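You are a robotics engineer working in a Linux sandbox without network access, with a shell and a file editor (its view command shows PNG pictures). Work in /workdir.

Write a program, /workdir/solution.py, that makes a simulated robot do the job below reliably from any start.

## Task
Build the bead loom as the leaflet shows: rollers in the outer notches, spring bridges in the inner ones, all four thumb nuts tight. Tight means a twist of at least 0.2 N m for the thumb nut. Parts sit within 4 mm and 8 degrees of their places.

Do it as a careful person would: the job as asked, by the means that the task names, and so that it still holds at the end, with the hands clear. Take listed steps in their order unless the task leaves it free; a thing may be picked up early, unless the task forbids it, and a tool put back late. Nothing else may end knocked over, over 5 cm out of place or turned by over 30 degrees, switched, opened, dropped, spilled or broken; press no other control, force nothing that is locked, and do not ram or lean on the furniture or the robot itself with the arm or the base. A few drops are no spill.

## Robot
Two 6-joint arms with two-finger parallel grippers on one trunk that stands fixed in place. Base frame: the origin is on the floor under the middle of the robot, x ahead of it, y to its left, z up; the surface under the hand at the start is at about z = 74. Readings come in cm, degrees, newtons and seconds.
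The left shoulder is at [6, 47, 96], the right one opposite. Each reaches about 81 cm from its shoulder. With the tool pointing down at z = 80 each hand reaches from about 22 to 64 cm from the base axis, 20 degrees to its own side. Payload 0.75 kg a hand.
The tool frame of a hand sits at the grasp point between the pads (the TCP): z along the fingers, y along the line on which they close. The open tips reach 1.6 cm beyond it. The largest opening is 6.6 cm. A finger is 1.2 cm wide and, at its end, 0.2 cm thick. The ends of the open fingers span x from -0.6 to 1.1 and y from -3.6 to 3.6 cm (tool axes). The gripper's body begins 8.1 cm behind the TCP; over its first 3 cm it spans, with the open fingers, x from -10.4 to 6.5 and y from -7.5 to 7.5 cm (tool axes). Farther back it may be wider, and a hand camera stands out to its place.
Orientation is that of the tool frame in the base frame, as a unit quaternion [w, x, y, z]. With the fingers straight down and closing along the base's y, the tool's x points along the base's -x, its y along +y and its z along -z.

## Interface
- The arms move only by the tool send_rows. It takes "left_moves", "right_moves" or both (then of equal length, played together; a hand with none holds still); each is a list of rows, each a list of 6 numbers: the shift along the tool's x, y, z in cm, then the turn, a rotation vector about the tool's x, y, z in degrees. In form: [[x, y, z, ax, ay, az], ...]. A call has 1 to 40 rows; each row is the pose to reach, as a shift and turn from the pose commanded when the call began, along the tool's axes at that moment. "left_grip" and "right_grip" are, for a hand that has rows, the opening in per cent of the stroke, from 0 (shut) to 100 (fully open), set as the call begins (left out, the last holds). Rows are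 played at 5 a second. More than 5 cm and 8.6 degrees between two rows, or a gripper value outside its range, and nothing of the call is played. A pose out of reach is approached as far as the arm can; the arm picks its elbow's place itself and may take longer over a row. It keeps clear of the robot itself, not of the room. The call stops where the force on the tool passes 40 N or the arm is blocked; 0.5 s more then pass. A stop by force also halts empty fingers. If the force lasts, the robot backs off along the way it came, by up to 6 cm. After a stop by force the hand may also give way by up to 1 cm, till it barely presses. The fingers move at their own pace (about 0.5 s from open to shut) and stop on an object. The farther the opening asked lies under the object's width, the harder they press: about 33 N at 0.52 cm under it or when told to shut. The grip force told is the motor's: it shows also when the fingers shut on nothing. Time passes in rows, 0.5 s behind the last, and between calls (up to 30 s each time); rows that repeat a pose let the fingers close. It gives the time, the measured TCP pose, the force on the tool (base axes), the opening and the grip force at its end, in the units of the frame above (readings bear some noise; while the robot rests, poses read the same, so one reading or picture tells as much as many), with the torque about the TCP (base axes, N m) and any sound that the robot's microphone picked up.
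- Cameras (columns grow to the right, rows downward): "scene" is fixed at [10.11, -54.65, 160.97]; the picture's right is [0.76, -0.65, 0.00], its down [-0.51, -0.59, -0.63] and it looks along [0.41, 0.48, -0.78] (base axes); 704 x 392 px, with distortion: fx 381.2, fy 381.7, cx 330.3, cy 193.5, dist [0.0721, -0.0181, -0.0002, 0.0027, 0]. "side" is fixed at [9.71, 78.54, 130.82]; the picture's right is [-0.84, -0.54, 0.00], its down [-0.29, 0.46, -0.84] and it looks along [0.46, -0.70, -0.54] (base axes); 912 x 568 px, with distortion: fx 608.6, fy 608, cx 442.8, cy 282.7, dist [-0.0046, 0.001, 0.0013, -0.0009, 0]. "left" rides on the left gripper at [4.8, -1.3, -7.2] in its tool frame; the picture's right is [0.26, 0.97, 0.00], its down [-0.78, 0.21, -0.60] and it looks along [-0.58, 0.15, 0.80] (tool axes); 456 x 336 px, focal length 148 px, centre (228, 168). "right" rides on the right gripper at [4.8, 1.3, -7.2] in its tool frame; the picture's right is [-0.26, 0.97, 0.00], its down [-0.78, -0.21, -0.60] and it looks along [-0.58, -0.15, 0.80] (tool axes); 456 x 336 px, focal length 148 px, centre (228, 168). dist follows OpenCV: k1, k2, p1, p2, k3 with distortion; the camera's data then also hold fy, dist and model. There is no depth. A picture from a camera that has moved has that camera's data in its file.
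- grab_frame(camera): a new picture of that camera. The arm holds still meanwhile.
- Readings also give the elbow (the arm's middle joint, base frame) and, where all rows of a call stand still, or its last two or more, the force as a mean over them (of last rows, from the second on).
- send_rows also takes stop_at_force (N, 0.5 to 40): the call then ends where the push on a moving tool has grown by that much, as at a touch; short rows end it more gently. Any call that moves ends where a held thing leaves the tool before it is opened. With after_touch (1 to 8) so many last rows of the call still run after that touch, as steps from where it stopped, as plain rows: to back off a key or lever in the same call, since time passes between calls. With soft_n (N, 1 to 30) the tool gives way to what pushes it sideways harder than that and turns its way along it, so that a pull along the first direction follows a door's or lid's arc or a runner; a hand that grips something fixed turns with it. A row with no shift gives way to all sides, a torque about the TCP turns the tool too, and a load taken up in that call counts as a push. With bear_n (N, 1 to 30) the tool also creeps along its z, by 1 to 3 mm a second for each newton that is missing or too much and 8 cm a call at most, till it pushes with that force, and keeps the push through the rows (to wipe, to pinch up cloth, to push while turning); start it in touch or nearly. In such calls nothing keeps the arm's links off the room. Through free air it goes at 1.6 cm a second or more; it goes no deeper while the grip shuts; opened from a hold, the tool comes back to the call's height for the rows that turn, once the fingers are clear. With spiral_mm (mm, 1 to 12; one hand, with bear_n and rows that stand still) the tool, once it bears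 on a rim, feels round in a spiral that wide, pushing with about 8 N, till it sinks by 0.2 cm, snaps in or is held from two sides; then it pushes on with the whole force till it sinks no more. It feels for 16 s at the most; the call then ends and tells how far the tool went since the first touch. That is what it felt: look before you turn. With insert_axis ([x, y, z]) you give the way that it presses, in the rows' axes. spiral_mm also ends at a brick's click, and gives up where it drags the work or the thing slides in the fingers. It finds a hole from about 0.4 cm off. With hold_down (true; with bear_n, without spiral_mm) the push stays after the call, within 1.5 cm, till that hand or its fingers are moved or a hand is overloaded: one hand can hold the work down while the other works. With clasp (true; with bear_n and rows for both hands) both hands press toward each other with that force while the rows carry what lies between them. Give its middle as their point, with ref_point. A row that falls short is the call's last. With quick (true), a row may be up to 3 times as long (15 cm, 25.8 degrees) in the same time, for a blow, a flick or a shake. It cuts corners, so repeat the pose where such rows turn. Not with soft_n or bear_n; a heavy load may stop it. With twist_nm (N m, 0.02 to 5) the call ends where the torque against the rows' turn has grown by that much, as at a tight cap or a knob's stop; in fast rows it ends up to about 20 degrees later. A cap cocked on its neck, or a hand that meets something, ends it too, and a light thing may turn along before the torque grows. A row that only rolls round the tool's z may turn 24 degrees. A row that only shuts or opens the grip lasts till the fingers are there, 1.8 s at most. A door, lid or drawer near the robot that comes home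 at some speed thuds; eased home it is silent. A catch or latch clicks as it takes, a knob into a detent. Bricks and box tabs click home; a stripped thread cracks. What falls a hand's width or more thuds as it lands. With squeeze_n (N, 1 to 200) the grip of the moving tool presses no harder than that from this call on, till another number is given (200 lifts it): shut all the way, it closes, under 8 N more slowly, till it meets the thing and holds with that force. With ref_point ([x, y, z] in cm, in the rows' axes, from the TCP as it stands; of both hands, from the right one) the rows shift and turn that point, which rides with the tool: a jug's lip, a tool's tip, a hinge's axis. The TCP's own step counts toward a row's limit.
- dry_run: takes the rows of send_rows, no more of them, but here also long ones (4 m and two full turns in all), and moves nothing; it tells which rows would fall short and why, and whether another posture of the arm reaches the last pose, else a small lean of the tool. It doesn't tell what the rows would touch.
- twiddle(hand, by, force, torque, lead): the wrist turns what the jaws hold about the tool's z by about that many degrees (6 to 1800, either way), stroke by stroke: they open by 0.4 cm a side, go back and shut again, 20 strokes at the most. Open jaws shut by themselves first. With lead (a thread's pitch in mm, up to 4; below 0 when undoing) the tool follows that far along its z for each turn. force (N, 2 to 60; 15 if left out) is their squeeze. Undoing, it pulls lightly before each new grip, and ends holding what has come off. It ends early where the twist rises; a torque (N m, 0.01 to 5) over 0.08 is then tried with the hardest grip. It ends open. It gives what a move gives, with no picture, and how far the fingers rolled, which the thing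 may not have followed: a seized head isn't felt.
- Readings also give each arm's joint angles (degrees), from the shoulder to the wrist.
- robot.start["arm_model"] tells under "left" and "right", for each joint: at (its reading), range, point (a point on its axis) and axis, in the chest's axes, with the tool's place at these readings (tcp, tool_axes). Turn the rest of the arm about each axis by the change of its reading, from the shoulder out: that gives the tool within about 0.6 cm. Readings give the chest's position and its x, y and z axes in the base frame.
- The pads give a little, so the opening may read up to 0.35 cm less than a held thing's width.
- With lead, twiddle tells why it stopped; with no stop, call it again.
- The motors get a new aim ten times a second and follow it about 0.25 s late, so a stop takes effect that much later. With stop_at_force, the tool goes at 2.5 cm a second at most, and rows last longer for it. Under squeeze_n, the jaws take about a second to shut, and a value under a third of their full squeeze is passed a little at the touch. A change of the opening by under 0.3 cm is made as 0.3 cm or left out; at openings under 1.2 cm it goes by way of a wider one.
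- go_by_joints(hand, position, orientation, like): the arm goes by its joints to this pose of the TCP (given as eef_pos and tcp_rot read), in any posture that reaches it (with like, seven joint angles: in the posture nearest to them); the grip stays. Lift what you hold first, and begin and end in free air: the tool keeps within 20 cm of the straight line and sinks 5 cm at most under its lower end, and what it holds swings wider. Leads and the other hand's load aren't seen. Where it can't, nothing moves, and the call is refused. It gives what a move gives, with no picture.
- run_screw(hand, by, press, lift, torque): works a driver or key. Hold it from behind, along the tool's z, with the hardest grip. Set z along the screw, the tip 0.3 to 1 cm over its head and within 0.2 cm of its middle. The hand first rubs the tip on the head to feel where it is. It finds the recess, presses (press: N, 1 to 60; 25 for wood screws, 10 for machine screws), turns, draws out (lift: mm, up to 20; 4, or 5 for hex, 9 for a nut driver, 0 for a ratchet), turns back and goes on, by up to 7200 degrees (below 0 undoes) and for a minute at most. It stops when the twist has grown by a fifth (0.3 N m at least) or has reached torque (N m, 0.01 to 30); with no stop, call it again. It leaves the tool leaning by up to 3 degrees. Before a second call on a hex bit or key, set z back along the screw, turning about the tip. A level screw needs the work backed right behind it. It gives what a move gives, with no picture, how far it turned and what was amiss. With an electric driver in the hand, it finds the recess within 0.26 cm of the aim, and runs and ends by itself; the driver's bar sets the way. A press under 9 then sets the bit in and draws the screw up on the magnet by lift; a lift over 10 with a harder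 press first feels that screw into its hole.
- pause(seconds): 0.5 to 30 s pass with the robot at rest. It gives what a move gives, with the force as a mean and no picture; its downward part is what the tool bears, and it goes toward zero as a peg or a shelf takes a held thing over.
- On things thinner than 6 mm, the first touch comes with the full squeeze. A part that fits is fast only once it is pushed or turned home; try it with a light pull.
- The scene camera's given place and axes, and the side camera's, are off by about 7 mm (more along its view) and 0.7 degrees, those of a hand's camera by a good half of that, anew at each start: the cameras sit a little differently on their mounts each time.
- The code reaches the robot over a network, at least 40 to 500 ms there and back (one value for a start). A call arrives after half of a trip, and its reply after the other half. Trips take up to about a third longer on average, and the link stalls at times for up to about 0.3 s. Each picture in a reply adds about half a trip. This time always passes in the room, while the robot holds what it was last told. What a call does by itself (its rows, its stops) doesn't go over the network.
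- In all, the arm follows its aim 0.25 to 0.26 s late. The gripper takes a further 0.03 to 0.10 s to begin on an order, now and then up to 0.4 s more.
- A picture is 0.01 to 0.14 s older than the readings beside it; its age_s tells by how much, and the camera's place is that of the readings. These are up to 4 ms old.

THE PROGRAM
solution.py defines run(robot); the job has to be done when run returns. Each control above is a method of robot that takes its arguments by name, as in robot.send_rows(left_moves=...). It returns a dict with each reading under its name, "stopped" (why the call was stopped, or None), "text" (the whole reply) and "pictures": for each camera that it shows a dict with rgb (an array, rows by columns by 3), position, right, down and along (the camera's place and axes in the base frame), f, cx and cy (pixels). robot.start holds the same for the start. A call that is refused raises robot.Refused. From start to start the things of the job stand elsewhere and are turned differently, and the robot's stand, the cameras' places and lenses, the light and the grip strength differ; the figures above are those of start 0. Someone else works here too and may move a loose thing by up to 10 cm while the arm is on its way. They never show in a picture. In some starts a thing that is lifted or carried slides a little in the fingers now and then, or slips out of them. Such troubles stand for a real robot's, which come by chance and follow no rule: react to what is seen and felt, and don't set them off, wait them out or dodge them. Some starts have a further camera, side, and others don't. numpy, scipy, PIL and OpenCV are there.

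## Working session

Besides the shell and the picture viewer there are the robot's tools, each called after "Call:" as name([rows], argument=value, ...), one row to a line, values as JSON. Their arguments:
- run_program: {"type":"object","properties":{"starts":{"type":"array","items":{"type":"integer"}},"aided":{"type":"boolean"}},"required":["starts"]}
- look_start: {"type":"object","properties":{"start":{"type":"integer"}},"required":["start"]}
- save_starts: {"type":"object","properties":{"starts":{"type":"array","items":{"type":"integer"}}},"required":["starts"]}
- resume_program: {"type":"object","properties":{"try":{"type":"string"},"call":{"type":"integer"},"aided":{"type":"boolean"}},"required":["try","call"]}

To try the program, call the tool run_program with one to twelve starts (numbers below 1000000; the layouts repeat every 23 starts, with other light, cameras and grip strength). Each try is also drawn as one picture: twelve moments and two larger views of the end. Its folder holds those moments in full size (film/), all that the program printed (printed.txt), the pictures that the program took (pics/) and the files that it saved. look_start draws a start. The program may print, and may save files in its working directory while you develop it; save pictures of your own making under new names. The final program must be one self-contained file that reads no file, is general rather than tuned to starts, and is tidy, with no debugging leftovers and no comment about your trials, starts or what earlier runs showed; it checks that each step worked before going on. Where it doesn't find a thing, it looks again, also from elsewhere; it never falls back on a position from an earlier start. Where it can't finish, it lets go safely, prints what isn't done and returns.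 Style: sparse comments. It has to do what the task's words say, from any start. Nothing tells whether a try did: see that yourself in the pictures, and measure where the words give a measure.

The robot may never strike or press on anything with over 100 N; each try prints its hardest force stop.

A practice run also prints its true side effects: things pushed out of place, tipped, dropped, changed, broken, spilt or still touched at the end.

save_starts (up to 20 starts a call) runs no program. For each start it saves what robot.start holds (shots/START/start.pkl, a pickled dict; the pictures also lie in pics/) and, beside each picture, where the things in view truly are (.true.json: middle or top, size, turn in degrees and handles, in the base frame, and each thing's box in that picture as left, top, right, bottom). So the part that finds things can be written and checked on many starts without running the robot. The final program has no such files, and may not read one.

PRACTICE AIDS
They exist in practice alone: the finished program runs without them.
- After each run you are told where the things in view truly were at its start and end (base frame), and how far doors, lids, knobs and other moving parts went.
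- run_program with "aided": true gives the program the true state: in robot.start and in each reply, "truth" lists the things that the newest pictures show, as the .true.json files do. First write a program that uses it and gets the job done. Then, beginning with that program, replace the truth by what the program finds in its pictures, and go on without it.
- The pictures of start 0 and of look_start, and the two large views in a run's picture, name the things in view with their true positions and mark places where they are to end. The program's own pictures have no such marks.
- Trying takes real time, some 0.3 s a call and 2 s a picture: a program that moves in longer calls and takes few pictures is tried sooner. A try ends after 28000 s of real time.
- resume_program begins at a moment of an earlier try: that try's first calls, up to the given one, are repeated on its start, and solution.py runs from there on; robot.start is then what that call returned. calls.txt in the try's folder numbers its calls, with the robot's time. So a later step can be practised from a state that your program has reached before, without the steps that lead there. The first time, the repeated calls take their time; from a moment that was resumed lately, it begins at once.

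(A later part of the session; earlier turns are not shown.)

```bash
cd /workdir; cat src/a_math.py src/b_shapes.py src/h_motion.py src/k_seat.py src/l_nut.py
```

```text
import base64
import collections
import functools
import itertools
import zlib

import cv2
import numpy as np
from scipy import ndimage
from scipy.spatial.distance import cdist
from scipy.spatial.transform import Rotation

X, Y, Z = np.eye(3)


class Trouble(Exception):
    """A step did not work."""


def unit(v):
    return v / (np.linalg.norm(v, axis=-1, keepdims=True) + 1e-12)


def rot(v):
    """Rotation matrix of a rotation vector in degrees."""
    return cv2.Rodrigues(np.radians(np.asarray(v, float)))[0]


def rotvec(R):
    return np.degrees(Rotation.from_matrix(R[:3, :3]).as_rotvec())


def pose(p=(0, 0, 0), R=None):
    T = np.eye(4)
    T[:3, 3] = p
    if R is not None:
        T[:3, :3] = R
    return T


def inv(T):
    return pose(-T[:3, :3].T @ T[:3, 3], T[:3, :3].T)


def apply(T, P):
    return np.asarray(P, float) @ T[:3, :3].T + T[:3, 3]


def shifted(T, d):
    return pose(T[:3, 3] + d, T[:3, :3])


def frame(y, z):
    """Axes with exactly this z and with y as near to the given one as can be."""
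    z = unit(np.asarray(z, float))
    x = unit(np.cross(y, z))
    return np.column_stack([x, np.cross(z, x), z])


def angle(a, b):
    return np.degrees(np.arctan2(np.linalg.norm(np.cross(a, b)), np.dot(a, b)))


def gap(A, B):
    return np.linalg.norm(A[:3, 3] - B[:3, 3]), np.linalg.norm(rotvec(A[:3, :3].T @ B[:3, :3]))


def heading(deg):
    return np.array([np.cos(np.radians(deg)), np.sin(np.radians(deg)), 0.0])


def bearing(v):
    return np.degrees(np.arctan2(v[1], v[0]))


def downward(yaw):
    """Tool axes with the fingers down and the camera looking along this heading."""
    return frame(heading(yaw + 90), -Z)


def grid(*spans):
    return np.stack(np.meshgrid(*spans, indexing='ij'), -1)


# ---------------------------------------------------------------- shapes (cm)

class Shape:
    """A union of boxes (low, high) and rods (axis, centre, radius, half length), with the edges that show."""

    def __init__(self, boxes=(), rods=(), holes=(), step=0.25):
        self.boxes = np.array(boxes, float).reshape(-1, 2, 3)
        self.rods = [(a, np.array(c, float), r, h) for a, c, r, h in rods]
        self.step = step
        edges = [self.creases()] if len(boxes) else []
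        for a, c, r, h in self.rods:
            edges += [self.ring(a, c + s * h * np.eye(3)[a], r) for s in (-1, 1)]
        edges += [self.ring(2, np.array(c, float), r) for c, r in holes]
        self.edges = np.vstack(edges)
        self.low, self.high = self.edges[:, :3].min(0), self.edges[:, :3].max(0)
        self.middle = (self.low + self.high) / 2
        self.radius = np.linalg.norm(self.high - self.low) / 2
        self.pieces = [grid(*box.T).reshape(-1, 3) for box in self.boxes]
        self.pieces += [np.vstack([self.ring(a, c + s * h * np.eye(3)[a], r)[:, :3] for s in (-1, 1)])
                        for a, c, r, h in self.rods]
        self.corners = np.vstack(self.pieces)
        P = np.random.default_rng(0).uniform(self.low, self.high, (600, 3))
        self.filling = P[self.distance(P) < 0][:120]

    def along(self, a, b):
        n = max(1, round(np.linalg.norm(b - a) / self.step))
        return np.hstack([a + np.outer((np.arange(n) + 0.5) / n, b - a), np.tile((b - a) / n, (n, 1))])

    def ring(self, axis, centre, radius):
        n = max(10, round(2 * np.pi * radius / self.step))
        t = np.arange(n)[:, None] * 2 * np.pi / n
        u, v = np.eye(3)[axis - 2], np.eye(3)[axis - 1]
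        return np.hstack([centre + radius * (np.cos(t) * u + np.sin(t) * v),
                          2 * np.pi * radius / n * (np.cos(t) * v - np.sin(t) * u)])

    def creases(self):
        cuts = [np.unique(self.boxes[:, :, i].round(4)) for i in range(3)]
        out = []
        for a in range(3):
            u, v, w = np.eye(3)[[a - 2, a - 1, a]]
            probes = 0.01 * np.array([u + v, u - v, -u - v, v - u])
            for s, t, i in itertools.product(cuts[a - 2], cuts[a - 1], range(len(cuts[a]) - 1)):
                p, q = (s * u + t * v + c * w for c in cuts[a][i:i + 2])
                P = ((p + q) / 2 + probes)[:, None]
                if ((P > self.boxes[:, 0]) & (P < self.boxes[:, 1])).all(2).any(1).sum() % 2:
                    out.append(self.along(p, q))
        return np.vstack(out)

    def outline(self, eye):
        """Points and tangents of all edges, with the rods' contours as seen from the eye."""
        out = [self.edges]
        for a, c, r, h in self.rods:
            w = np.eye(3)[a]
            v = (eye - c) * (1 - w)
            k = r / (np.linalg.norm(v) + 1e-9)
            for s in (-1, 1) if k < 1 else ():
                p = c + r * (k * unit(v) + s * np.sqrt(1 - k * k) * np.cross(w, unit(v)))
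                out.append(self.along(p - h * w, p + h * w))
        return np.vstack(out)

    def hit(self, eye, D, shrink=0.0):
        """Where the rays eye + t D first enter the shape; inf where they miss it."""
        D = np.where(np.abs(D) < 1e-9, 1e-9, D)
        best = np.full(len(D), np.inf)
        for low, high in self.boxes:
            a, b = (low + shrink - eye) / D, (high - shrink - eye) / D
            t0, t1 = np.minimum(a, b).max(1), np.maximum(a, b).min(1)
            best = np.where((t0 < t1) & (t0 > 0), np.minimum(best, t0), best)
        for k, c, r, h in self.rods:
            e, flat = eye - c, 1 - np.eye(3)[k]
            A, B = (D * D) @ flat, D @ (e * flat)
            root = np.sqrt(np.maximum(B * B - A * (e * e @ flat - (r - shrink) ** 2), 0))
            a, b = (shrink - h - e[k]) / D[:, k], (h - shrink - e[k]) / D[:, k]
            t0 = np.maximum((-B - root) / A, np.minimum(a, b))
            t1 = np.minimum((root - B) / A, np.maximum(a, b))
            best = np.where((t0 < t1) & (t0 > 0), np.minimum(best, t0), best)
        return best

    def distance(self, P):
        """Signed distance of points from the surface."""
        q = [np.maximum(low - P, P - high) for low, high in self.boxes]
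        for k, c, r, h in self.rods:
            e = P - c
            q.append(np.stack([np.hypot(e[:, k - 1], e[:, k - 2]) - r, np.abs(e[:, k]) - h,
                               np.full(len(P), -9.0)], 1))
        q = np.array(q)
        return (np.linalg.norm(np.maximum(q, 0), axis=2) + np.minimum(q.max(2), 0)).min(0)


def block(x, y, z):
    """A box from three spans; a single number is a half width."""
    return np.array([(-s, s) if np.isscalar(s) else sorted(s) for s in (x, y, z)]).T


TABLE, MAT = 74.0, 0.8
STUD_X, STUD_Y, STUD_TOP, PLATE, POCKET = 10.0, 4.8, 8.9, 1.95, 1.5
NOTCH_X, NOTCH_Z, SEAT_Z = 1.9, 4.12, 4.97
SIGNS = (-1, 1)

SHAPES = {
    'base': Shape(
        [block(14.5, 6.7, (0, POCKET)), block(14.5, STUD_Y - 1.0, (0, PLATE)), block(STUD_X - 3.6, 6.7, (0, PLATE))]
        + [block(14.5, (s * (STUD_Y + 1.0), s * 6.7), (0, PLATE)) for s in SIGNS]
        + [block((s * (STUD_X + 3.6), s * 14.5), 6.7, (0, PLATE)) for s in SIGNS],
        [(2, (s * STUD_X, t * STUD_Y, (STUD_TOP + POCKET) / 2), 0.25, (STUD_TOP - POCKET) / 2)
         for s in SIGNS for t in SIGNS], step=0.45),
    'mat': Shape([block(11.8, 10.3, (0, 0.5)), block(11.4, 10.1, (0, MAT))], step=0.7),
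    'leaflet': Shape([block((0, 0.2), 21.0, (0, 29.8))], step=1.0),
    'chocks': Shape([block(2.0, (s * 1.15, s * 1.45), (0, 0.7)) for s in SIGNS]),
    'cheek': Shape(
        [block(3.5, 0.9, (0, NOTCH_Z)), block(NOTCH_X - 0.48, 0.9, (0, SEAT_Z))]
        + [block((s * (NOTCH_X + 0.48), s * 3.5), 0.9, (0, SEAT_Z)) for s in SIGNS]
        + [block((s * 3.07, s * 3.5), 0.9, (0, 5.5)) for s in SIGNS],
        holes=[((0, 0, SEAT_Z), 0.34), ((0, 0, 0), 0.34)]),
    'roller': Shape(rods=[(0, (0, 0, 0), 1.1, 3.7), (0, (0, 0, 0), 0.39, 6.0)]),
    'bridge': Shape([block(3.7, 0.6, (0, 2.4)), block(5.8, 0.4, (0, 0.8))], [(0, (0, 0, 2.57), 0.33, 3.15)]),
    'bar': Shape([block(2.9, 0.9, (0, 1.1))], holes=[((0, 0, 1.1), 0.34), ((0, 0, 0), 0.34)]),
    'nut': Shape(rods=[(2, (0, 0, 0.93), 1.25, 0.47), (2, (0, 0, 0.23), 0.7, 0.23)],
                 holes=[((0, 0, 1.4), 0.3), ((0, 0, 0), 0.3)], step=0.2),
}


# ---------------------------------------------------------------- moving the arms

class Arm(Chain):
    """Moves the tool to true poses, leading each joint's command through its friction."""

    FRICTION = np.array([0.14, 0.76, 0.3, 0.1, 0.1, 0.1])

    def __init__(self, link, name):
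        super().__init__(link.state, name)
        self.link, self.sag, self.fix = link, np.zeros(6), np.zeros(6)
        self.held = self.grasp = self.origin = None
        self.lose_track()

    def read(self, what):
        return self.link.state[f'{self.name}_{what}']

    def reading(self):
        return reading_of(self.link.state, self.name)

    def tool(self):
        T = self.true(self.reading())
        return screw(T, self.fix, T[:3, 3])

    def wanted(self, T):
        return self.aim(screw(T, -self.fix, T[:3, 3]))

    def home(self):
        return pose([32, 40 * self.side, 98], downward(0))

    def within_reach(self, T):
        toward = unit((self.shoulder - T[:3, 3]) * [1, 1, 0])
        for _ in range(80):
            if self.joints(self.wanted(T))[2] >= self.LIMITS[0, 2] - 4:
                break
            T = shifted(T, 0.25 * toward)
        return T

    def error(self, T, point=TIP):
        return apply(self.tool(), point) - apply(T, point)

    def settle(self, T, across, point=TIP, tries=3, upward=0.25):
        """Goes to a pose, and again till this point of the tool is that near its place."""
        for _ in range(tries):
            self.go(T, pace=1.0, hold=0)
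            error = self.error(T, point)
            if np.hypot(*error[:2]) < across and abs(error[2]) < upward:
                break

    def ease(self):
        """Takes the lead out of the command, so that the joints don't creep on."""
        self.lead = np.zeros(6)
        self.link.play({self: [self.reading()] * 2}, hold=0, free=False)

    def rise(self, height, pace=1.5, **options):
        return self.go(self.within_reach(shifted(self.tool(), height * Z)), pace=pace, hold=0, **options)

    def grip(self, opening):
        self.stay(1, **self.jaws(opening))

    def jaws(self, opening):
        return {} if opening is None else {self.name + '_grip': float(np.clip(100 * opening / OPEN, 0, 100))}

    def stay(self, rows, **options):
        reply = self.link.call('send_rows', **{self.name + '_moves': [[0.0] * 6] * rows}, **options)
        if reply['stopped'] or 'bear_n' in options:
            self.lose_track()
        return reply

    def twist(self):
        """The torque against a clockwise roll."""
        return -self.reading()[:3, 2] @ self.read('wrist_torque')

    def roll(self, by, step, sink=0.0, hold=0, **options):
        """Turns the tool about its own axis in rows of this many degrees, sinking along it."""
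        n = int(abs(by) / step) + 1
        rows = [[0, 0, float(sink * t), 0, 0, float(by * t)] for t in np.minimum(np.arange(1, n + hold + 1) / n, 1)]
        reply = self.link.call('send_rows', **{self.name + '_moves': rows}, **options)
        self.command = self.joints(self.forward(self.command) @ pose(sink * Z, rot(Z * by)))
        if reply['stopped']:
            self.lose_track()
        return reply

    def line(self, A, B, pace):
        """Poses from A to B, easing in and out, with the wrist rolling the way that it can."""
        first, last = self.joints(A)[5], self.joints(B)[5]
        span = max(np.linalg.norm(B[:3, 3] - A[:3, 3]) / pace, angle(A[:3, 2], B[:3, 2]) / 6, abs(last - first) / 6)
        n = int(span + 1) + 2 * (span > 2)
        speed = np.minimum(np.minimum(np.arange(n), np.arange(n)[::-1]) + 1, 3)
        poses = [A]
        for t in np.cumsum(speed) / speed.sum():
            T = (1 - t) * A + t * B
            T = pose(T[:3, 3], frame(poses[-1][:3, 1], T[:3, 2]))
            roll = (1 - t) * first + t * last - self.joints(T)[5]
            poses.append(T @ pose(R=rot(Z * roll)))
        return poses[1:]

    def go(self, *targets, pace=3.5, grip=None, **options):
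        """Goes through these true poses in straight lines."""
        path = [self.reading()]
        for T in targets:
            path += self.line(path[-1], self.wanted(T), pace)
        return self.link.play({self: path}, **self.jaws(grip), **options)

    def commands(self, path):
        """The joint commands that take the arm along these readings."""
        q, out = self.joints(np.array(path)), [self.command]
        for before, want in zip(q, q[1:]):
            self.lead = np.clip(self.lead + (want - before) * self.FRICTION / 0.1, -self.FRICTION, self.FRICTION)
            step = want + self.lead + self.sag - out[-1]
            shift, turn = gap(self.forward(out[-1]), self.forward(out[-1] + step))
            n = int(max(shift / 4.6, turn / 8.0)) + 1
            out += list(out[-1] + np.outer(np.arange(1, n + 1) / n, step))
        return out

    def arrive(self, origin, command, free):
        """Learns from where the arm has come to rest how its joints stick and, in free air, how they sag."""
        now, before = self.joints(self.reading()), self.joints(origin)
        rest, way = command - self.sag - now, now - before
        moved = (np.abs(self.lead) == self.FRICTION) & ((np.abs(way) > 1) | (way * np.sign(self.lead) > 0.12))
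        self.command, self.lead = command, np.where(moved, self.lead, np.clip(rest, -self.FRICTION, self.FRICTION))
        if free:
            self.sag = self.sag + (rest - self.lead) * (1.0 if self.lost or np.abs(way).max() > 12 else 0.45)
            self.lost = False

    def lose_track(self):
        """After a call in which the robot chose the command itself."""
        self.command, self.lead, self.lost = self.joints(self.reading()) + self.sag, np.zeros(6), True


class Link:
    """The robot, with its latest readings."""

    def __init__(self, robot):
        self.robot, self.state = robot, dict(robot.start)

    def call(self, control, **arguments):
        try:
            reply = getattr(self.robot, control)(**arguments)
        except self.robot.Refused as refusal:
            raise Trouble(f'the robot refused a call: {refusal}') from refusal
        self.state.update(reply)
        return reply

    def play(self, paths, hold=1, free=True, **options):
        """Takes each arm along its path of readings; free says that the tools end touching nothing."""
        courses = {arm: arm.commands(path) for arm, path in paths.items()}
        length = max(map(len, courses.values())) + hold
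        for i in range(0, length - 1, 40):
            for arm, course in courses.items():
                origin, *poses = map(arm.forward, (course + course[-1:] * length)[:length][i:i + 41])
                steps = [inv(origin) @ T for T in poses]
                options[arm.name + '_moves'] = [np.r_[T[:3, 3], rotvec(T)].tolist() for T in steps]
            reply = self.call('send_rows', **options)
            if reply['stopped']:
                for arm in paths:
                    arm.lose_track()
                return reply
        for arm, path in paths.items():
            arm.arrive(path[0], courses[arm][-1], free)
        return reply

    # ---- seating a part

    def misfit(self, part, local):
        """Shift and turn of a part from a place on the base, in the base's axes."""
        return offset(local, inv(self.scene.base.T) @ part.pose(), part.shape.middle)

    def insert(self, arm, seat, local):
        """Lowers the held part into its seat, hurdle by hurdle; where it catches, it backs up and tries anew."""
        part, kind = arm.held, seat.kind
        hurdles, rest, planned = seat.hurdles, seat.rest, part.T
        middle, (sx, sy, _) = apply(local, part.shape.middle), np.sign(seat.T[:3, 3])
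        foot = apply(inv(local), seat.T[:3, 3])

        def at(height, turn=0, shift=0 * Z):
            return self.scene.base.T @ screw(local, np.r_[shift + height * Z, -sx * sy * turn * Z], middle) @ inv(part.T)

        def height():
            return self.misfit(part, local)[2]

        def look(trust=0.12):
            self.look(arm, trust)
            slide, swing = gap(inv(planned), inv(part.T))
            if swing > 25 or slide > 0.8 and crowding(self.scene, at(0), arm.read('opening'), part, at(0) @ part.T) > 99:
                raise Trouble(f'the {kind} has shifted in the fingers')

        def hover(over, turn, shift):
            look()
            arm.settle(at(over, turn, shift), 0.07, apply(part.T, foot), 4)

        def push(level, turn, shift):
            for depth in (0.5, 0.85):
                self.move(arm, at(max(level - depth, 0.15 - 0.6 * depth), turn, shift), pace=0.25, free=False)
                if height() < level - 0.3:
                    return True
            return False

        def pass_hurdle(level, turn, attempt):
            entry = level == hurdles[0][0]
            shift = 0.08 * sy * Y * (turn != 0) + 0.12 * heading(130 * attempt) * (attempt > 1)
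            if entry or attempt:
                self.move(arm, at(level + 0.45, turn, shift), pace=0.5)
                hover(level + 0.35, turn, shift)
            else:
                self.move(arm, at(level + 0.3, turn, shift), pace=1.0, free=False, hold=0)
            if push(level, turn, shift):
                return True
            if entry and sy:
                arm.stay(2, bear_n=6, spiral_mm=4, insert_axis=(-arm.tool()[2, :3]).tolist())
            else:
                goal = max(level - 0.55, -0.15)
                self.move(arm, *[at(goal, turn + t, r * heading(a)) for a, r, t in WIGGLE], at(goal, turn), free=False)
            look()
            return height() < level - 0.27

        self.travel(arm, arm.within_reach(at(hurdles[0][0] + 1.6)))
        look()
        for _ in range(3):
            for level, turn in hurdles:
                if height() > level - 0.27 and not any(pass_hurdle(level, turn, attempt) for attempt in range(4)):
                    raise Trouble(f'the {kind} does not go into its seat')
            for depth in (0.35, 0.8, 1.25):
                self.move(arm, at(rest - depth), pace=0.25, free=False)
                if height() > rest - depth + 0.17:
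                    break
            look()
            error = self.misfit(part, local)
            if error[2] < rest + 0.25 and (np.hypot(*error[3:5]) < 4 or kind in ('roller', 'nut')):
                break
            self.move(arm, shifted(arm.tool(), 0.6 * Z), pace=0.5)
            look(0.04)
        else:
            raise Trouble(f'the {kind} does not sit down')
        self.release(arm)
        part.on, part.T, seat.part = self.scene.base, shifted(local, rest * Z), part
        hold = arm.tool()
        arm.rise(3)
        self.check_seat(seat, [self.overlook(arm, hold, roll) for roll in (0, 80)])

    def seen_pose(self, part, views):
        """Where the views show a seated part, as it should lie or caught higher, and the share of it that is there."""
        others, middle = [b for b in self.scene.bodies() if b is not part], apply(part.T, part.shape.middle)
        guesses = [(lift, 0 * Z) for lift in (0, 0.45, 0.85, 1.35)]
        guesses += [(0.5, s * turn) for s in SIGNS for turn in ASKEW[part.kind]]
        results = []
        for lift, turn in guesses:
            body = Body(part.kind, screw(part.T, np.r_[lift * Z, part.T[:3, :3] @ turn], middle), part.on)
            play = 6 if turn[2] else 3
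            prior = (body.T, [0.12, 0.12, 0.08 + 0.1 * lift, play / 2, play / 2, play], np.eye(3))
            adjust(views, [body], {body: prior}, [play, 3, 2], others, play=0)
            found, length = np.sum([v.support(body, others) for v in views], 0)
            there, visible = np.sum([v.fill(body, others) for v in views], 0)
            share = (there + 0.3 * 0.05) / (visible + 0.05)
            results.append((found + (0.3 * share - 0.65 - 0.12 * (lift > 0)) * length, body.T, share))
        return max(results, key=lambda r: r[0])[1:]

    def check_seat(self, seat, views, least=0.12):
        """Counts a part as loose again unless it sits in its seat."""
        part = seat.part
        T, share = self.seen_pose(part, views)
        if share < least:
            seat.part = None
            self.scene.parts.remove(part)
        elif offset(part.T, T, part.shape.middle)[2] > 0.3 and not seat.threaded:
            seat.part, part.on, part.T = None, None, self.scene.base.T @ T

    # ---- tightening a nut

    def tighten(self, seat):
        """Runs a nut down stroke by stroke, then twists it home in small steps."""
        nut, stud = seat.part, seat.T[:3, 3] * [1, 1, 0]
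        arm = self.owner(seat)

        def over(height, pad=0.08):
            tips = max(nut.T[2, 3] + 0.75, NUT_GRIP) + height
            T = pose(apply(self.scene.base.T, stud + (tips + TIP[2]) * Z), downward(0))
            return T @ pose(R=rot(Z * (-STROKE / 2 - arm.joints(arm.wanted(T))[5]))) @ pose(-pad * X)

        def sunk(by):
            nut.T = shifted(nut.T, max(-by, NUT_Z - nut.T[2, 3]) * Z)

        def let_go():
            arm.grip(NUT_OPENING)
            arm.rise(0.7)
            arm.roll(-STROKE / 2 - arm.joints(arm.reading())[5], 24)

        def regrip(pad):
            for lower in (0, 0.12, 0.24):
                self.look(arm)
                arm.settle(over(-lower, pad), 0.12, TIP[2] * Z, 4, 0.16)
                arm.ease()
                arm.grip(0)
                if 2.1 < arm.read('opening') < 2.8:
                    return
                sunk(0.2)
                let_go()
            raise Trouble('the fingers did not close on the nut')

        def twist_home():
            regrip(0.2)
            twists = [0]
            while len(twists) < 16 and max(twists) < 0.34:
                arm.roll(3, 3, hold=3)
                twists.append(arm.twist() - friction)
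            let_go()
            return max(twists)

        self.park(self.other(arm))
        self.travel(arm, arm.within_reach(over(2.5)), NUT_OPENING + 0.4)
        self.look(arm)
        arm.settle(over(1.2), 0.12, TIP[2] * Z)
        idle, peaks, seat.threaded = [], [0], True
        for _ in range(11):
            regrip(0.08)
            stopped = arm.roll(STROKE, 14, PITCH * STROKE / 360, twist_nm=0.15)['stopped']
            if not stopped and arm.read('opening') > 2.1:
                idle.append(arm.twist())
                sunk(PITCH * STROKE / 360)
            let_go()
            if stopped or len(idle) > 8:
                friction = max(np.median(idle), 0) if idle else 0.05
                peaks = [twist_home()]
                if peaks[0] > 0.14 or not stopped:
                    break
        while 0.14 < max(peaks) < (0.3 if len(peaks) < 3 else 0.24) and len(peaks) < 5:
            peaks.append(twist_home())
        sunk(THREAD)
        T, share = self.seen_pose(nut, [self.overlook(arm, over(-1.5), roll) for roll in (0, 90)])
        down = share > 0.12 and T[2, 3] < NUT_Z + 0.35
        seat.threaded, seat.tight = down or max(peaks) > 0.14, down and max(peaks) > 0.21
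        if not seat.tight:
            raise Trouble('the nut is not tight on its bar')
```

```bash
cd /workdir; cat src/i_job.py src/m_run.py
```

```text
# ---------------------------------------------------------------- looking, reaching, taking

# x, y (on the arm's own side), z, heading (outward) and forward tilt of the views that survey the table
SURVEY = [(30, 40, 97, 0, 0), (34, 24, 92, 65, 0), (33, 50, 92, 70, 0), (46, 42, 93, 75, 0), (53, 42, 94, 0, 20),
          (44, 36, 92, -10, 8), (50, 28, 93, -90, 0), (44, 15, 92, -90, 10), (36, 8, 92, -25, 10), (33, 20, 90, -10, 0)]
SAFE = TABLE + STUD_TOP + 1.8


class Worker:
    """The two arms with what they know of the table."""

    def __init__(self, robot):
        self.link, self.segment = Link(robot), Segmenter(WEIGHTS)
        self.arms = [Arm(self.link, name) for name in ('left', 'right')]
        self.scene, self.failures, self.random = None, [], np.random.default_rng(0)

    def other(self, arm):
        return self.arms[arm is self.arms[0]]

    def nearest_arm(self, point):
        return min(self.arms, key=lambda a: a.stretch(point))

    def picture(self, arm):
        picture = self.link.call('grab_frame', camera=arm.name)['pictures'][arm.name]
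        if arm.mount is None:
            arm.mount = given_mount(picture, arm.reading())
        return View(picture, arm, arm.reading(), arm.read('opening'), self.segment(picture['rgb']))

    def viewpoint(self, arm, x, y, z, yaw, lean):
        """A survey pose; while parts are missing, each time a somewhat different one."""
        T = pose([x, arm.side * y, z + 3 * bool(self.scene and y < 30)], downward(arm.side * yaw) @ rot(Y * -lean))
        for _ in range(20 if self.scene and any(map(self.scene.lacks, COUNTS)) else 0):
            other = screw(T, self.random.uniform(-1, 1, 6) * [5, 6, 1.5, 6, 6, 30], T[:3, 3])
            if arm.strain(other) < 12 and self.scene.room(apply(other, hand_points(OPEN)[0])).min() > 6:
                return other
        return T

    def survey(self):
        views = self.scene.views if self.scene else []
        views.clear()
        for arm in self.arms:
            self.park(arm)
        for arm in self.arms:
            own, arm.fix = [], np.zeros(6)
            for row in SURVEY:
                arm.go(self.viewpoint(arm, *row), grip=OPEN)
                own.append(self.picture(arm))
            arm.go(arm.home())
            if not self.scene:
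                arm.mount = find_mount(own, arm.mount)
            views += own
        self.scene = Scene(views, self.scene)

    def look(self, arm, trust=0.12, need_base=True):
        if arm.held:
            self.check_grip(arm)
        view = self.picture(arm)
        if arm.held:
            refit_held(arm.held, view, trust)
        if self.scene.update(view):
            arm.fix = offset(arm.true(view.reading), view.tool)
        elif need_base:
            raise Trouble('the base is not where it was')
        return view

    def check_grip(self, arm):
        if arm.read('opening') < 0.35:
            part, arm.held = arm.held, None
            self.scene.parts.remove(part)
            raise Trouble(f'the {part.kind} has slipped out')

    def move(self, arm, *targets, **options):
        reply = arm.go(*targets, **options)
        if arm.held:
            self.check_grip(arm)
        if reply['stopped']:
            raise Trouble('the hand was stopped: ' + reply['stopped'])

    def travel(self, arm, T, grip=None):
        """Takes the hand to a pose: straight where the way is clear, else over the top of everything."""
        P, need = hand_points(max(grip or 0, arm.read('opening')))
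        if arm.held:
            P = np.vstack([P, apply(arm.held.T, arm.held.shape.edges[::4, :3])])
            need = np.r_[need, np.full(len(P) - len(need), 0.3)]
        A = arm.tool()

        def raised(B):
            return arm.within_reach(shifted(B, Z * max(SAFE - apply(B, P)[:, 2].min(), 0)))

        def spare(stops):
            poses = [B for a, b in zip(stops, stops[1:]) for B in arm.line(a, b, 2)]
            return (self.scene.room(np.vstack([apply(B, P) for B in poses])).reshape(len(poses), -1) - need).min()

        if spare([A, T]) > (0.6 if gap(A, T)[0] < 8 else 4):
            stops = [T]
        else:
            stops = [raised(A), raised(T)]
            back = raised(pose(0.5 * (A + T)[:3, 3] * [0, 1, 1] + [38, 0, 2], downward(-20 * arm.side)))
            if spare(stops) < min(0, spare([stops[0], back, stops[1]]) - 1):
                stops.insert(1, back)
            stops.append(T)
        stops = [b for a, b in zip([A] + stops, stops) if b is stops[-1] or max(gap(a, b)) > 0.3]
        if grip is not None and len(stops) > 1:
            self.move(arm, stops.pop(0), hold=0)
        if gap(A, T)[0] > 12:
            arm.fix = np.zeros(6)
        self.move(arm, *stops, grip=grip, pace=2.5 if arm.held else 3.5)

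    def park(self, arm):
        if not self.scene:
            arm.go(arm.home(), grip=OPEN)
        elif gap(arm.tool(), arm.home())[0] > 3:
            self.travel(arm, arm.home(), None if arm.held else OPEN)

    def overlook(self, arm, T, roll):
        """Looks at the place of a grasp from just over it, with the wrist rolled this far towards its middle."""
        P, need = hand_points(OPEN)
        T = T @ pose(R=rot(Z * np.copysign(roll, -arm.joints(T)[5])))
        spot = arm.within_reach(shifted(T, 3 * Z - 4 * T[:3, 2]))
        while (self.scene.room(apply(spot, P)) - need).min() < 0.6 and spot[2, 3] < SAFE + 4:
            spot = arm.within_reach(shifted(spot, Z))
        self.travel(arm, spot, OPEN)
        return self.look(arm)

    def inspect(self, arm, part, T):
        views = [self.overlook(arm, T, roll) for roll in (70, 0)]
        if part not in self.scene.parts:
            raise Trouble(f'the {part.kind} is no longer where it was')
        self.scene.parts.remove(part)
        body, (_, fill, edges) = self.scene.locate(part.kind, part.centre(), views, part.T)
        if fill < 0.5 or edges < 0.3:
            raise Trouble(f'the {part.kind} does not look as it should')
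        part.T = body.T
        self.scene.parts.append(part)

    def descend(self, arm, T, opening, height):
        """Lowers the open fingers to a grasp from this high over it."""
        self.travel(arm, arm.within_reach(shifted(T, (height + 1) * Z)), opening)
        arm.settle(shifted(T, height * Z), 0.15)
        self.move(arm, T, pace=0.8)
        if abs(arm.error(T)[2]) > 0.12 or np.linalg.norm(arm.error(T)) > 0.22:
            self.move(arm, T, free=abs(arm.error(T)[2]) < 0.3)
        if arm.error(T)[2] > 0.5:
            raise Trouble('the fingers do not get down')

    def close_on(self, arm, part, g):
        for again in (True, False):
            missed = inv(part.pose() @ g.T) @ arm.tool()
            arm.grip(0)
            if -0.45 < arm.read('opening') - g.width < 0.3:
                break
            wide = arm.read('opening') > g.width
            arm.grip(g.opening)
            if not (wide and again):
                raise Trouble(f'the fingers did not close on the {part.kind}')
            arm.rise(0.25)
        part.T = inv(shifted(g.hold, g.hold[:3, :3] @ (missed[:3, 3] * [1, 0, 1])))
        part.on, arm.held, arm.grasp = arm, part, g

    def take(self, arm, part, g):
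        T = part.T @ g.T
        self.failures.append(T)
        arm.origin = part.T
        self.descend(arm, T, g.opening, min(part.centre()[2] + part.shape.middle[2] - apply(T, TIP)[2] + 0.7, 3))
        self.close_on(arm, part, g)
        arm.rise(3)
        self.check_grip(arm)
        self.failures.pop()

    def shove(self, arm, part):
        """Pushes a part to where it is easier to take, and tells whether it did."""
        _, able, poses, T = best_shove(self.scene, [arm], part)
        if able:
            self.failures.clear()
            self.descend(arm, poses[0], 0, 2.5)
            self.move(arm, *poses[1:], pace=0.3, free=False)
            self.move(arm, poses[-3], hold=0)
            part.T = self.scene.resting(part.kind, T[:3, :3], apply(T, part.shape.middle))
            arm.rise(5)
        return bool(able)

    def release(self, arm, play=0.8):
        part, arm.held = arm.held, None
        part.T, part.on = part.pose(), None
        arm.grip(arm.read('opening') + play)
        return part

    def set_down(self, arm, T):
        part = arm.held
        self.travel(arm, arm.within_reach(shifted(T @ inv(part.T), 2.5 * Z)))
        self.look(arm, 0.06, need_base=False)
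        A = T @ inv(part.T)
        self.move(arm, shifted(A, 0.5 * Z), pace=1)
        self.move(arm, shifted(A, -0.2 * Z), pace=0.3, free=False)
        self.release(arm, 1.0)
        part.T = self.scene.resting(part.kind, T[:3, :3], part.centre())
        arm.rise(4)

    def hand_over(self, giver, place):
        part, taker, g = giver.held, self.other(giver), place.grasp
        self.park(taker)
        self.travel(giver, place.T @ inv(part.T))
        self.move(giver, place.T @ inv(part.T))
        seen = Body(part.kind, part.pose())
        self.travel(taker, seen.T @ g.T @ pose(-12 * Z), OPEN)
        for back, spread, reaches in ((6, 0.8, [16, 12, 9, 6, 4, 3, 2]), (3.5, 0.3, [7, 5, 3, 2])):
            self.move(taker, seen.T @ g.T @ pose(-back * Z), pace=1.5)
            view = self.picture(taker)
            view.tool = taker.tool()
            adjust([view], [seen], {seen: (seen.T, [spread] * 3 + [4 * spread] * 3, np.eye(3))}, reaches, play=0)
            found, length = view.support(seen, [])
            if found < 0.3 * length:
                raise Trouble(f'the other hand does not see the {part.kind}')
        self.move(taker, seen.T @ g.T, pace=0.8, grip=g.opening + 0.6)
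        taker.settle(seen.T @ g.T, 0.2, tries=2)
        self.check_grip(giver)
        self.close_on(taker, seen, g)
        part.on, part.T, taker.held, giver.held = taker, seen.T, part, None
        taker.origin = giver.origin
        giver.grip(giver.read('opening') + 1.4)
        giver.go(giver.tool() @ pose(-7 * Z), pace=1.2)
        self.park(giver)
        self.look(taker, 0)

    # ---- the whole job

    def next_seat(self):
        return next((s for s in self.seats if not s.part or s.kind == 'nut' and not s.tight), None)

    def uncovered(self, seat):
        """Whether no part of a later step lies on this seat's part."""
        later = {'cheek': ('roller', 'bridge', 'bar'), 'roller': ('bar',), 'bridge': ('bar',), 'bar': ('nut',), 'nut': ()}
        return not any(s.part and s.kind in later[seat.kind] and np.hypot(*(s.T - seat.T)[:2, 3]) < 6 for s in self.seats)

    def review(self):
        """Surveys the table anew, checks the parts that could still be taken out, and seeks lost ones on their seats."""
        self.survey()
        scene, kind = self.scene, self.next_seat().kind
        for seat in self.seats:
            views = nearest_views(scene.views, apply(scene.base.T, seat.T[:3, 3]), 3)
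            if seat.part and self.uncovered(seat) and not seat.tight:
                self.check_seat(seat, views)
            elif seat in self.open_seats(kind) and scene.lacks(kind):
                seat.part = Body(kind, shifted(seat.T, seat.rest * Z), scene.base)
                scene.parts.append(seat.part)
                self.check_seat(seat, views, 0.5)

    def free_hand(self, arm, blindly):
        """Puts down what a hand holds, and lifts the hand clear."""
        part = arm.held
        if part and blindly:
            arm.rise(TABLE - part.centre()[2], pace=0.5, free=False, stop_at_force=12)
            self.release(arm)
        elif part:
            arm.rise(np.clip(SAFE + 3 - part.centre()[2], 0, 10))
            self.check_grip(arm)
            place = best_plan(self.scene, arm, part, self.spare_places(arm, part), [])[2]
            self.set_down(arm, place.T if place else arm.origin)
        elif arm.read('opening') < OPEN - 0.5:
            arm.grip(max(arm.read('opening') + 0.8, 2.5))
        if arm.tool()[2, 3] < SAFE + 1:
            arm.rise(SAFE + 2 - arm.tool()[2, 3])

    def free_hands(self):
        for arm in sorted(self.arms, key=lambda a: bool(a.held)):
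            for blindly in (False, False, True, True):
                try:
                    self.free_hand(arm, blindly)
                    self.park(arm)
                    break
                except Trouble as trouble:
                    print('Again:', trouble)

    def step(self, seat):
        if not self.base_is_placed() and self.base_moves < 7:
            self.move_base()
        elif seat.part:
            self.tighten(seat)
        else:
            self.fit_part(seat.kind)

    def build(self):
        """Works through the seats in the leaflet's order; after a setback it frees the hands and looks again."""
        setbacks, lost = collections.Counter(), True
        for _ in range(90):
            seat = self.next_seat()
            if not seat or setbacks[seat.kind] > 7:
                break
            try:
                if lost:
                    self.review()
                    lost = False
                else:
                    self.step(seat)
            except (Trouble, ValueError) as trouble:
                print('Again:', trouble)
                setbacks[seat.kind] += 1
                lost = True
                self.free_hands()

    def report(self):
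        missing = collections.Counter(s.kind for s in self.seats if not s.part)
        left = [f'{n} {kind}(s) not in place' for kind, n in missing.items()]
        loose = sum(s.kind == 'nut' and not s.tight for s in self.seats)
        left += [f'{loose} nut(s) not tight'] * (loose > 0)
        return 'Not done: ' + ', '.join(left) if left else 'The loom is built and all four nuts are tight.'


def run(robot):
    job = Job(robot)
    try:
        job.build()
    finally:
        job.free_hands()
        print(job.report())
```

```bash
cd /workdir; cat src/j_build.py
```

```text
# ---------------------------------------------------------------- the job

STUDS = np.array([(s * STUD_X, t * STUD_Y, 0) for s in SIGNS for t in SIGNS])
BAR_Z = POCKET + SEAT_Z
NUT_Z = BAR_Z + 1.1
# The heights over its seat at which a part may catch on its way down, each with the turn that takes it past.
HURDLES = {'cheek': [(STUD_TOP - POCKET, 0), (PLATE - POCKET, 0)], 'roller': [(1.45, 0), (0.5, 0)],
           'bridge': [(SEAT_Z - NOTCH_Z, 0)], 'bar': [(STUD_TOP - BAR_Z, 0), (1.6, 6), (0.67, -3)],
           'nut': [(STUD_TOP - NUT_Z, 0)]}
# The turns, in its own axes, with which a part may lie caught over its seat.
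ASKEW = {'cheek': [5 * Y, 10 * Z, 22 * Z, 40 * Z, 70 * Z], 'roller': [5 * Y, 5 * Z], 'bridge': [5 * Y, 8 * X],
         'bar': [5 * Y, 10 * Z, 22 * Z, 40 * Z, 70 * Z], 'nut': []}
THREAD, PITCH = 0.63, 0.1
NUT_GRIP, NUT_OPENING, STROKE = 8.42, 3.5, 324
# heading and length of a shift, and a turn
WIGGLE = [(0, 0, 3), (0, 0, -3), (90, 0.2, 2), (0, 0.25, -2), (270, 0.2, 2), (180, 0.25, -2), (90, 0.1, 0)]


class Seat:
    """A part's place on the base."""

    def __init__(self, kind, x, y, z):
        self.kind, self.hurdles, self.rest = kind, HURDLES[kind], THREAD * (kind == 'nut')
        self.part, self.threaded, self.tight = None, False, False
        self.T = pose((x, y, z), rot(Z * 90 * (y == 0)))


def all_seats():
    return ([Seat('cheek', x, y, POCKET) for x, y, _ in STUDS]
            + [Seat('roller', s * (STUD_X + NOTCH_X), 0, POCKET + NOTCH_Z + 0.39) for s in SIGNS]
            + [Seat('bridge', s * (STUD_X - NOTCH_X), 0, POCKET + NOTCH_Z) for s in SIGNS]
            + [Seat('bar', x, y, BAR_Z) for x, y, _ in STUDS]
            + [Seat('nut', x, y, NUT_Z) for x, y, _ in STUDS])


def on_table(states, P):
    """Points of the base, for each of its states (x, y, yaw)."""
    x, y, yaw = (states[..., i, None] for i in range(3))
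    flat = x + 1j * y + np.exp(1j * np.radians(yaw)) * (P[:, 0] + 1j * P[:, 1])
    return np.stack([flat.real, flat.imag, TABLE + P[:, 2] + 0 * x], -1)


class Job(Worker):
    def __init__(self, robot):
        super().__init__(robot)
        self.seats, self.detours, self.base_moves = all_seats(), 0, 0

    # ---- bringing the base within reach

    def base_state(self):
        return np.r_[self.scene.base.T[:2, 3], rotvec(self.scene.base.T)[2]]

    def base_stretch(self, states):
        P = on_table(states, STUDS + 12 * Z)
        return np.min([arm.stretch(P) for arm in self.arms], 0).max(-1)

    def base_is_placed(self):
        now = self.base_state()
        lenient = bool(self.scene.seated()) or self.base_moves > 2
        return (self.base_stretch(now) < 57.3 + 1.7 * lenient and abs(abs(now[2]) - 90) < 25 + 15 * lenient
                and now[0] > self.scene.front + 4)

    def base_route(self):
        """States of the base that lead to where each arm reaches one end, brushing as little as can be."""
        scene, now = self.scene, self.base_state()
        G = grid(*AREA, TABLE + np.array([0.6, 1.6])).reshape(-1, 3)
        taken = (scene.room(G, scene.base) < 0.1).reshape(len(AREA[0]), -1, 2).any(2)
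        field = CELL * (ndimage.distance_transform_edt(~taken) - ndimage.distance_transform_edt(taken))
        rim = scene.base.shape.edges[scene.base.shape.edges[:, 2] == 0][::3]

        def clash(states):
            cells = (on_table(states, rim)[..., :2] - G[0, :2]) / CELL
            room = ndimage.map_coordinates(field, np.moveaxis(cells, -1, 0), order=1, mode='nearest').min(-1)
            return 2 * np.maximum(1.5 - room, 0) ** 2 + np.maximum(scene.front + 8 - states[..., 0], 0) ** 2

        def path(vias, goal, n):
            t = np.linspace(0, 1, n)[:, None]
            return (1 - t) ** 2 * now + 2 * t * (1 - t) * vias[..., None, :] + t ** 2 * goal

        routes = []
        for yaw in (-270, -90, 90, 270):
            if abs(yaw - now[2]) < 110:
                goals = grid(np.arange(26, 46.0), np.arange(-14, 15.0), yaw + np.arange(-10, 11, 5)).reshape(-1, 3)
                costs = (2 * clash(goals) + np.maximum(self.base_stretch(goals) - 54, 0) ** 2
                         + np.linalg.norm((goals - now) * [0.1, 0.1, 0.01], axis=1) + 0.05 * np.abs(goals[:, 2] - yaw))
                goal = goals[costs.argmin()]
                bends = grid(*[np.arange(-12, 13, 2)] * 2, np.linspace(-0.5, 0.5, 5) * (goal - now)[2]).reshape(-1, 3)
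                vias = (now + goal) / 2 + bends
                clashes = clash(path(vias, goal, 16))
                costs = clashes.max(1) + clashes.mean(1) + np.linalg.norm(bends * [0.1, 0.1, 0.01], axis=1)
                n = int(np.linalg.norm((goal - now) * [1.5, 1.5, 0.4]) + np.abs(bends[costs.argmin(), :2]).sum()) + 4
                routes.append((costs.min() + 0.03 * abs(yaw - now[2]), path(vias[costs.argmin()], goal, n)))
        return min(routes, key=lambda r: r[0])[1]

    def handles(self, arm, route):
        """Ways for an arm to hold a stud along a route: how far it gets, cost, which stud, the tool's poses."""
        base, start, out = self.scene.base, self.scene.base.T, []
        P, need = hand_points(3.2)
        for k, stud in enumerate(STUDS):
            tops = [b.T[2, 3] + (0.9 if b.kind == 'nut' else b.shape.high[2] + 0.4) for b in self.scene.seated()
                    if np.hypot(*(b.T[:3, 3] - stud)[:2]) < 1]
            points = on_table(route, (stud + max(tops + [3.8]) * Z)[None])[:, 0]
            radial = bearing(points[len(route) // 2] - arm.shoulder)
            for swing, lean in itertools.product((-30, 0, 30), (10, 25, 40, 50)):
                R = downward(radial + swing) @ rot(Y * -lean)
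                poses = np.array([pose(p - R @ (TIP - 0.01 * lean * Z), R) for p in points])
                strain, reached = arm.strain(poses), 0
                for i in list(range(0, len(route) - 1, 4)) + [len(route) - 1]:
                    base.T = pose([*route[i, :2], TABLE], rot(Z * route[i, 2]))
                    if np.isinf(strain[i]) or (self.scene.room(apply(poses[i], P)) - need).min() < 0.1:
                        break
                    reached = i
                base.T = start
                if reached:
                    out.append((reached, strain[:reached + 1].max() + 0.1 * abs(lean - 25) + 0.05 * abs(swing), k, poses))
        return out

    def move_base(self):
        """Slides the base with a stud in each hand, or in one where only one arm reaches it."""
        route, self.base_moves = self.base_route(), self.base_moves + 1
        choices = [self.handles(arm, route) for arm in self.arms]
        best = (np.inf, {})
        for pair in itertools.product(*choices):
            (a_end, a_cost, a_stud, A), (b_end, b_cost, b_stud, B) = pair
            cost = a_cost + b_cost - 0.5 * np.linalg.norm(STUDS[a_stud] - STUDS[b_stud])
            ends = range(min(a_end, b_end), 0, -4) if a_stud != b_stud else ()
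            if ends and cost - 100 * ends[0] / len(route) < best[0]:
                clear = [hand_gap(A[i], 3.2, B[i], 3.2) > 1 for i in range(0, ends[0] + 4, 4) if i < len(route)]
                end = ends[0] if all(clear) else 4 * (clear.index(False) - 1)
                if end > 0 and cost - 100 * end / len(route) < best[0]:
                    best = (cost - 100 * end / len(route), dict(zip(self.arms, (A[:end + 1], B[:end + 1]))))
        if not best[1]:
            singles = [(cost - end, arm, poses[:min(end, 10) + 1]) for arm, options in zip(self.arms, choices)
                       for end, cost, _, poses in options]
            if not singles:
                raise Trouble('no hand gets at the base')
            best = (0, dict([min(singles, key=lambda o: o[0])[1:]]))
        holds, planned = best[1], self.scene.base.T
        for arm, poses in holds.items():
            self.travel(arm, arm.within_reach(shifted(poses[0], 7 * Z - 3 * poses[0][:3, 2])), OPEN)
            self.look(arm)
            shift = apply(self.scene.base.T @ inv(planned), apply(poses[0], TIP)) - apply(poses[0], TIP)
            self.move(arm, arm.within_reach(shifted(poses[0], shift + 6 * Z)), hold=0, grip=3.6)
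            self.move(arm, shifted(poses[0], shift), pace=1.5)
            arm.grip(0)
            if arm.read('opening') < 0.25:
                raise Trouble('the fingers did not close on the stud')
        paths = {arm: [arm.reading()] + [arm.wanted(shifted(T, arm.error(poses[0]))) for T in poses[1:]]
                 for arm, poses in holds.items()}
        self.link.play(paths, free=False)
        for arm in holds:
            arm.grip(arm.read('opening') + 1.6)
        for arm in list(holds)[::-1]:
            arm.rise(7)
            arm.go(arm.home(), grip=OPEN)
        self.survey()

    # ---- choosing what to do next

    def open_seats(self, kind):
        return [seat for seat in self.seats if seat.kind == kind and not seat.part]

    def owner(self, seat):
        return self.nearest_arm(apply(self.scene.base.T, seat.T[:3, 3]))

    def seat_places(self, arm, kind):
        return [Place(self.scene.base.T @ seat.T @ S, 35 * (self.owner(seat) is not arm), seat)
                for seat in self.open_seats(kind) for S in symmetries(kind)]

    def spare_places(self, arm, part):
        """Spots where a part can be put so as to be taken better, by an arm that has a seat left for it."""
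        kind, scene = part.kind, self.scene
        takers = {self.owner(seat) for seat in self.open_seats(kind)} or {arm}
        spots = scene.free_spots(part.shape.high[0] + 0.3, part)
        if not len(spots):
            return []
        costs = (np.maximum(np.min([a.stretch(spots + 4 * Z) for a in takers], 0) - 52, 0) ** 2
                 + np.maximum(arm.stretch(spots + 4 * Z) - 52, 0) ** 2 + 2 * np.maximum(scene.front + 14 - spots[:, 0], 0)
                 + 0.05 * np.linalg.norm(spots - part.centre(), axis=1) + np.maximum(6 - scene.clutter(spots + 9 * Z) / 2, 0)
                 + 3 * (spots[:, 2] == TABLE) + 40 * (spots[:, 2] > TABLE + MAT) + 10 * self.detours
                 + self.random.uniform(0, 3 * self.detours, len(spots)))
        chosen = []
        for _ in range(5):
            chosen.append((spots[costs.argmin()], costs.min()))
            costs[np.linalg.norm(spots - chosen[-1][0], axis=1) < 7] += 1000
        places = []
        for rest in STAGES[kind]:
            turns = symmetries(kind)[::6 if kind == 'nut' else 1][:1 if rest is UPRIGHT and kind != 'bar' else 4]
            poses = [scene.resting(kind, rot(Z * yaw) @ rest, spot) for spot, _ in chosen for yaw in range(0, 360, 30)]
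            ahead = np.min([onward(a, kind, poses, places if rest is ON_SIDE else self.seat_places(a, kind))
                            for a in takers], 0)
            ahead = np.minimum(ahead, 150) if rest is UPRIGHT else ahead + 15
            places += [Place(T @ S, 45 + chosen[i // 12][1] + ahead[i]) for i, T in enumerate(poses) for S in turns
                       if ahead[i] < np.inf]
        return places

    def plan(self, arm, part, enough=50):
        best = best_plan(self.scene, arm, part, self.seat_places(arm, part.kind), self.failures)
        if best[0] > enough and takings(arm, part, [])[0]:
            places = [place for place in self.spare_places(arm, part) if place.cost < best[0]]
            best = min(best, best_plan(self.scene, arm, part, places, self.failures), key=lambda o: o[0])
        if best[0] > max(enough, HANDOVER):
            best = best_handover(self.scene, arm, self.other(arm), part, self.failures, best)
        return best

    def fit_part(self, kind):
        """Takes the handiest loose part of this kind to a seat, or a step nearer to one."""
        parts = [b for b in self.scene.loose() if b.kind == kind]
        if not parts:
            raise Trouble(f'no loose {kind} is in sight')
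        for enough in (np.inf, 50):
            (cost, g, place), arm, part = min(((self.plan(a, b, enough), a, b) for a in self.arms for b in parts),
                                              key=lambda o: o[0][0])
            if cost <= 50:
                break
        if g:
            poses = [part.T @ g.T]
        else:
            (_, arm, poses, _), part = min(((best_shove(self.scene, self.arms, b), b) for b in parts),
                                           key=lambda o: o[0][0])
        if not arm:
            raise Trouble(f'there is no way to take a {kind}')
        self.park(self.other(arm))
        self.inspect(arm, part, poses[0])
        _, g, place = self.plan(arm, part)
        misses = sum(np.linalg.norm(apply(T, TIP) - part.centre()) < part.shape.radius + 1 for T in self.failures)
        if (not g or misses > 1) and self.shove(arm, part):
            return
        if not g:
            raise Trouble(f'there is no way to take the {kind}')
        self.take(arm, part, g)
        self.look(arm, 0)
        self.deliver(arm)

    def deliver(self, arm):
        _, _, place = self.plan(arm, arm.held, 70)
        if not place:
            raise Trouble(f'there is nowhere to put the {arm.held.kind}')
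        if place.seat:
            self.insert(arm, place.seat, inv(self.scene.base.T) @ place.T)
            self.detours = 0
        elif place.grasp:
            self.hand_over(arm, place)
            self.deliver(self.other(arm))
        else:
            self.set_down(arm, place.T)
            self.detours += 1
```

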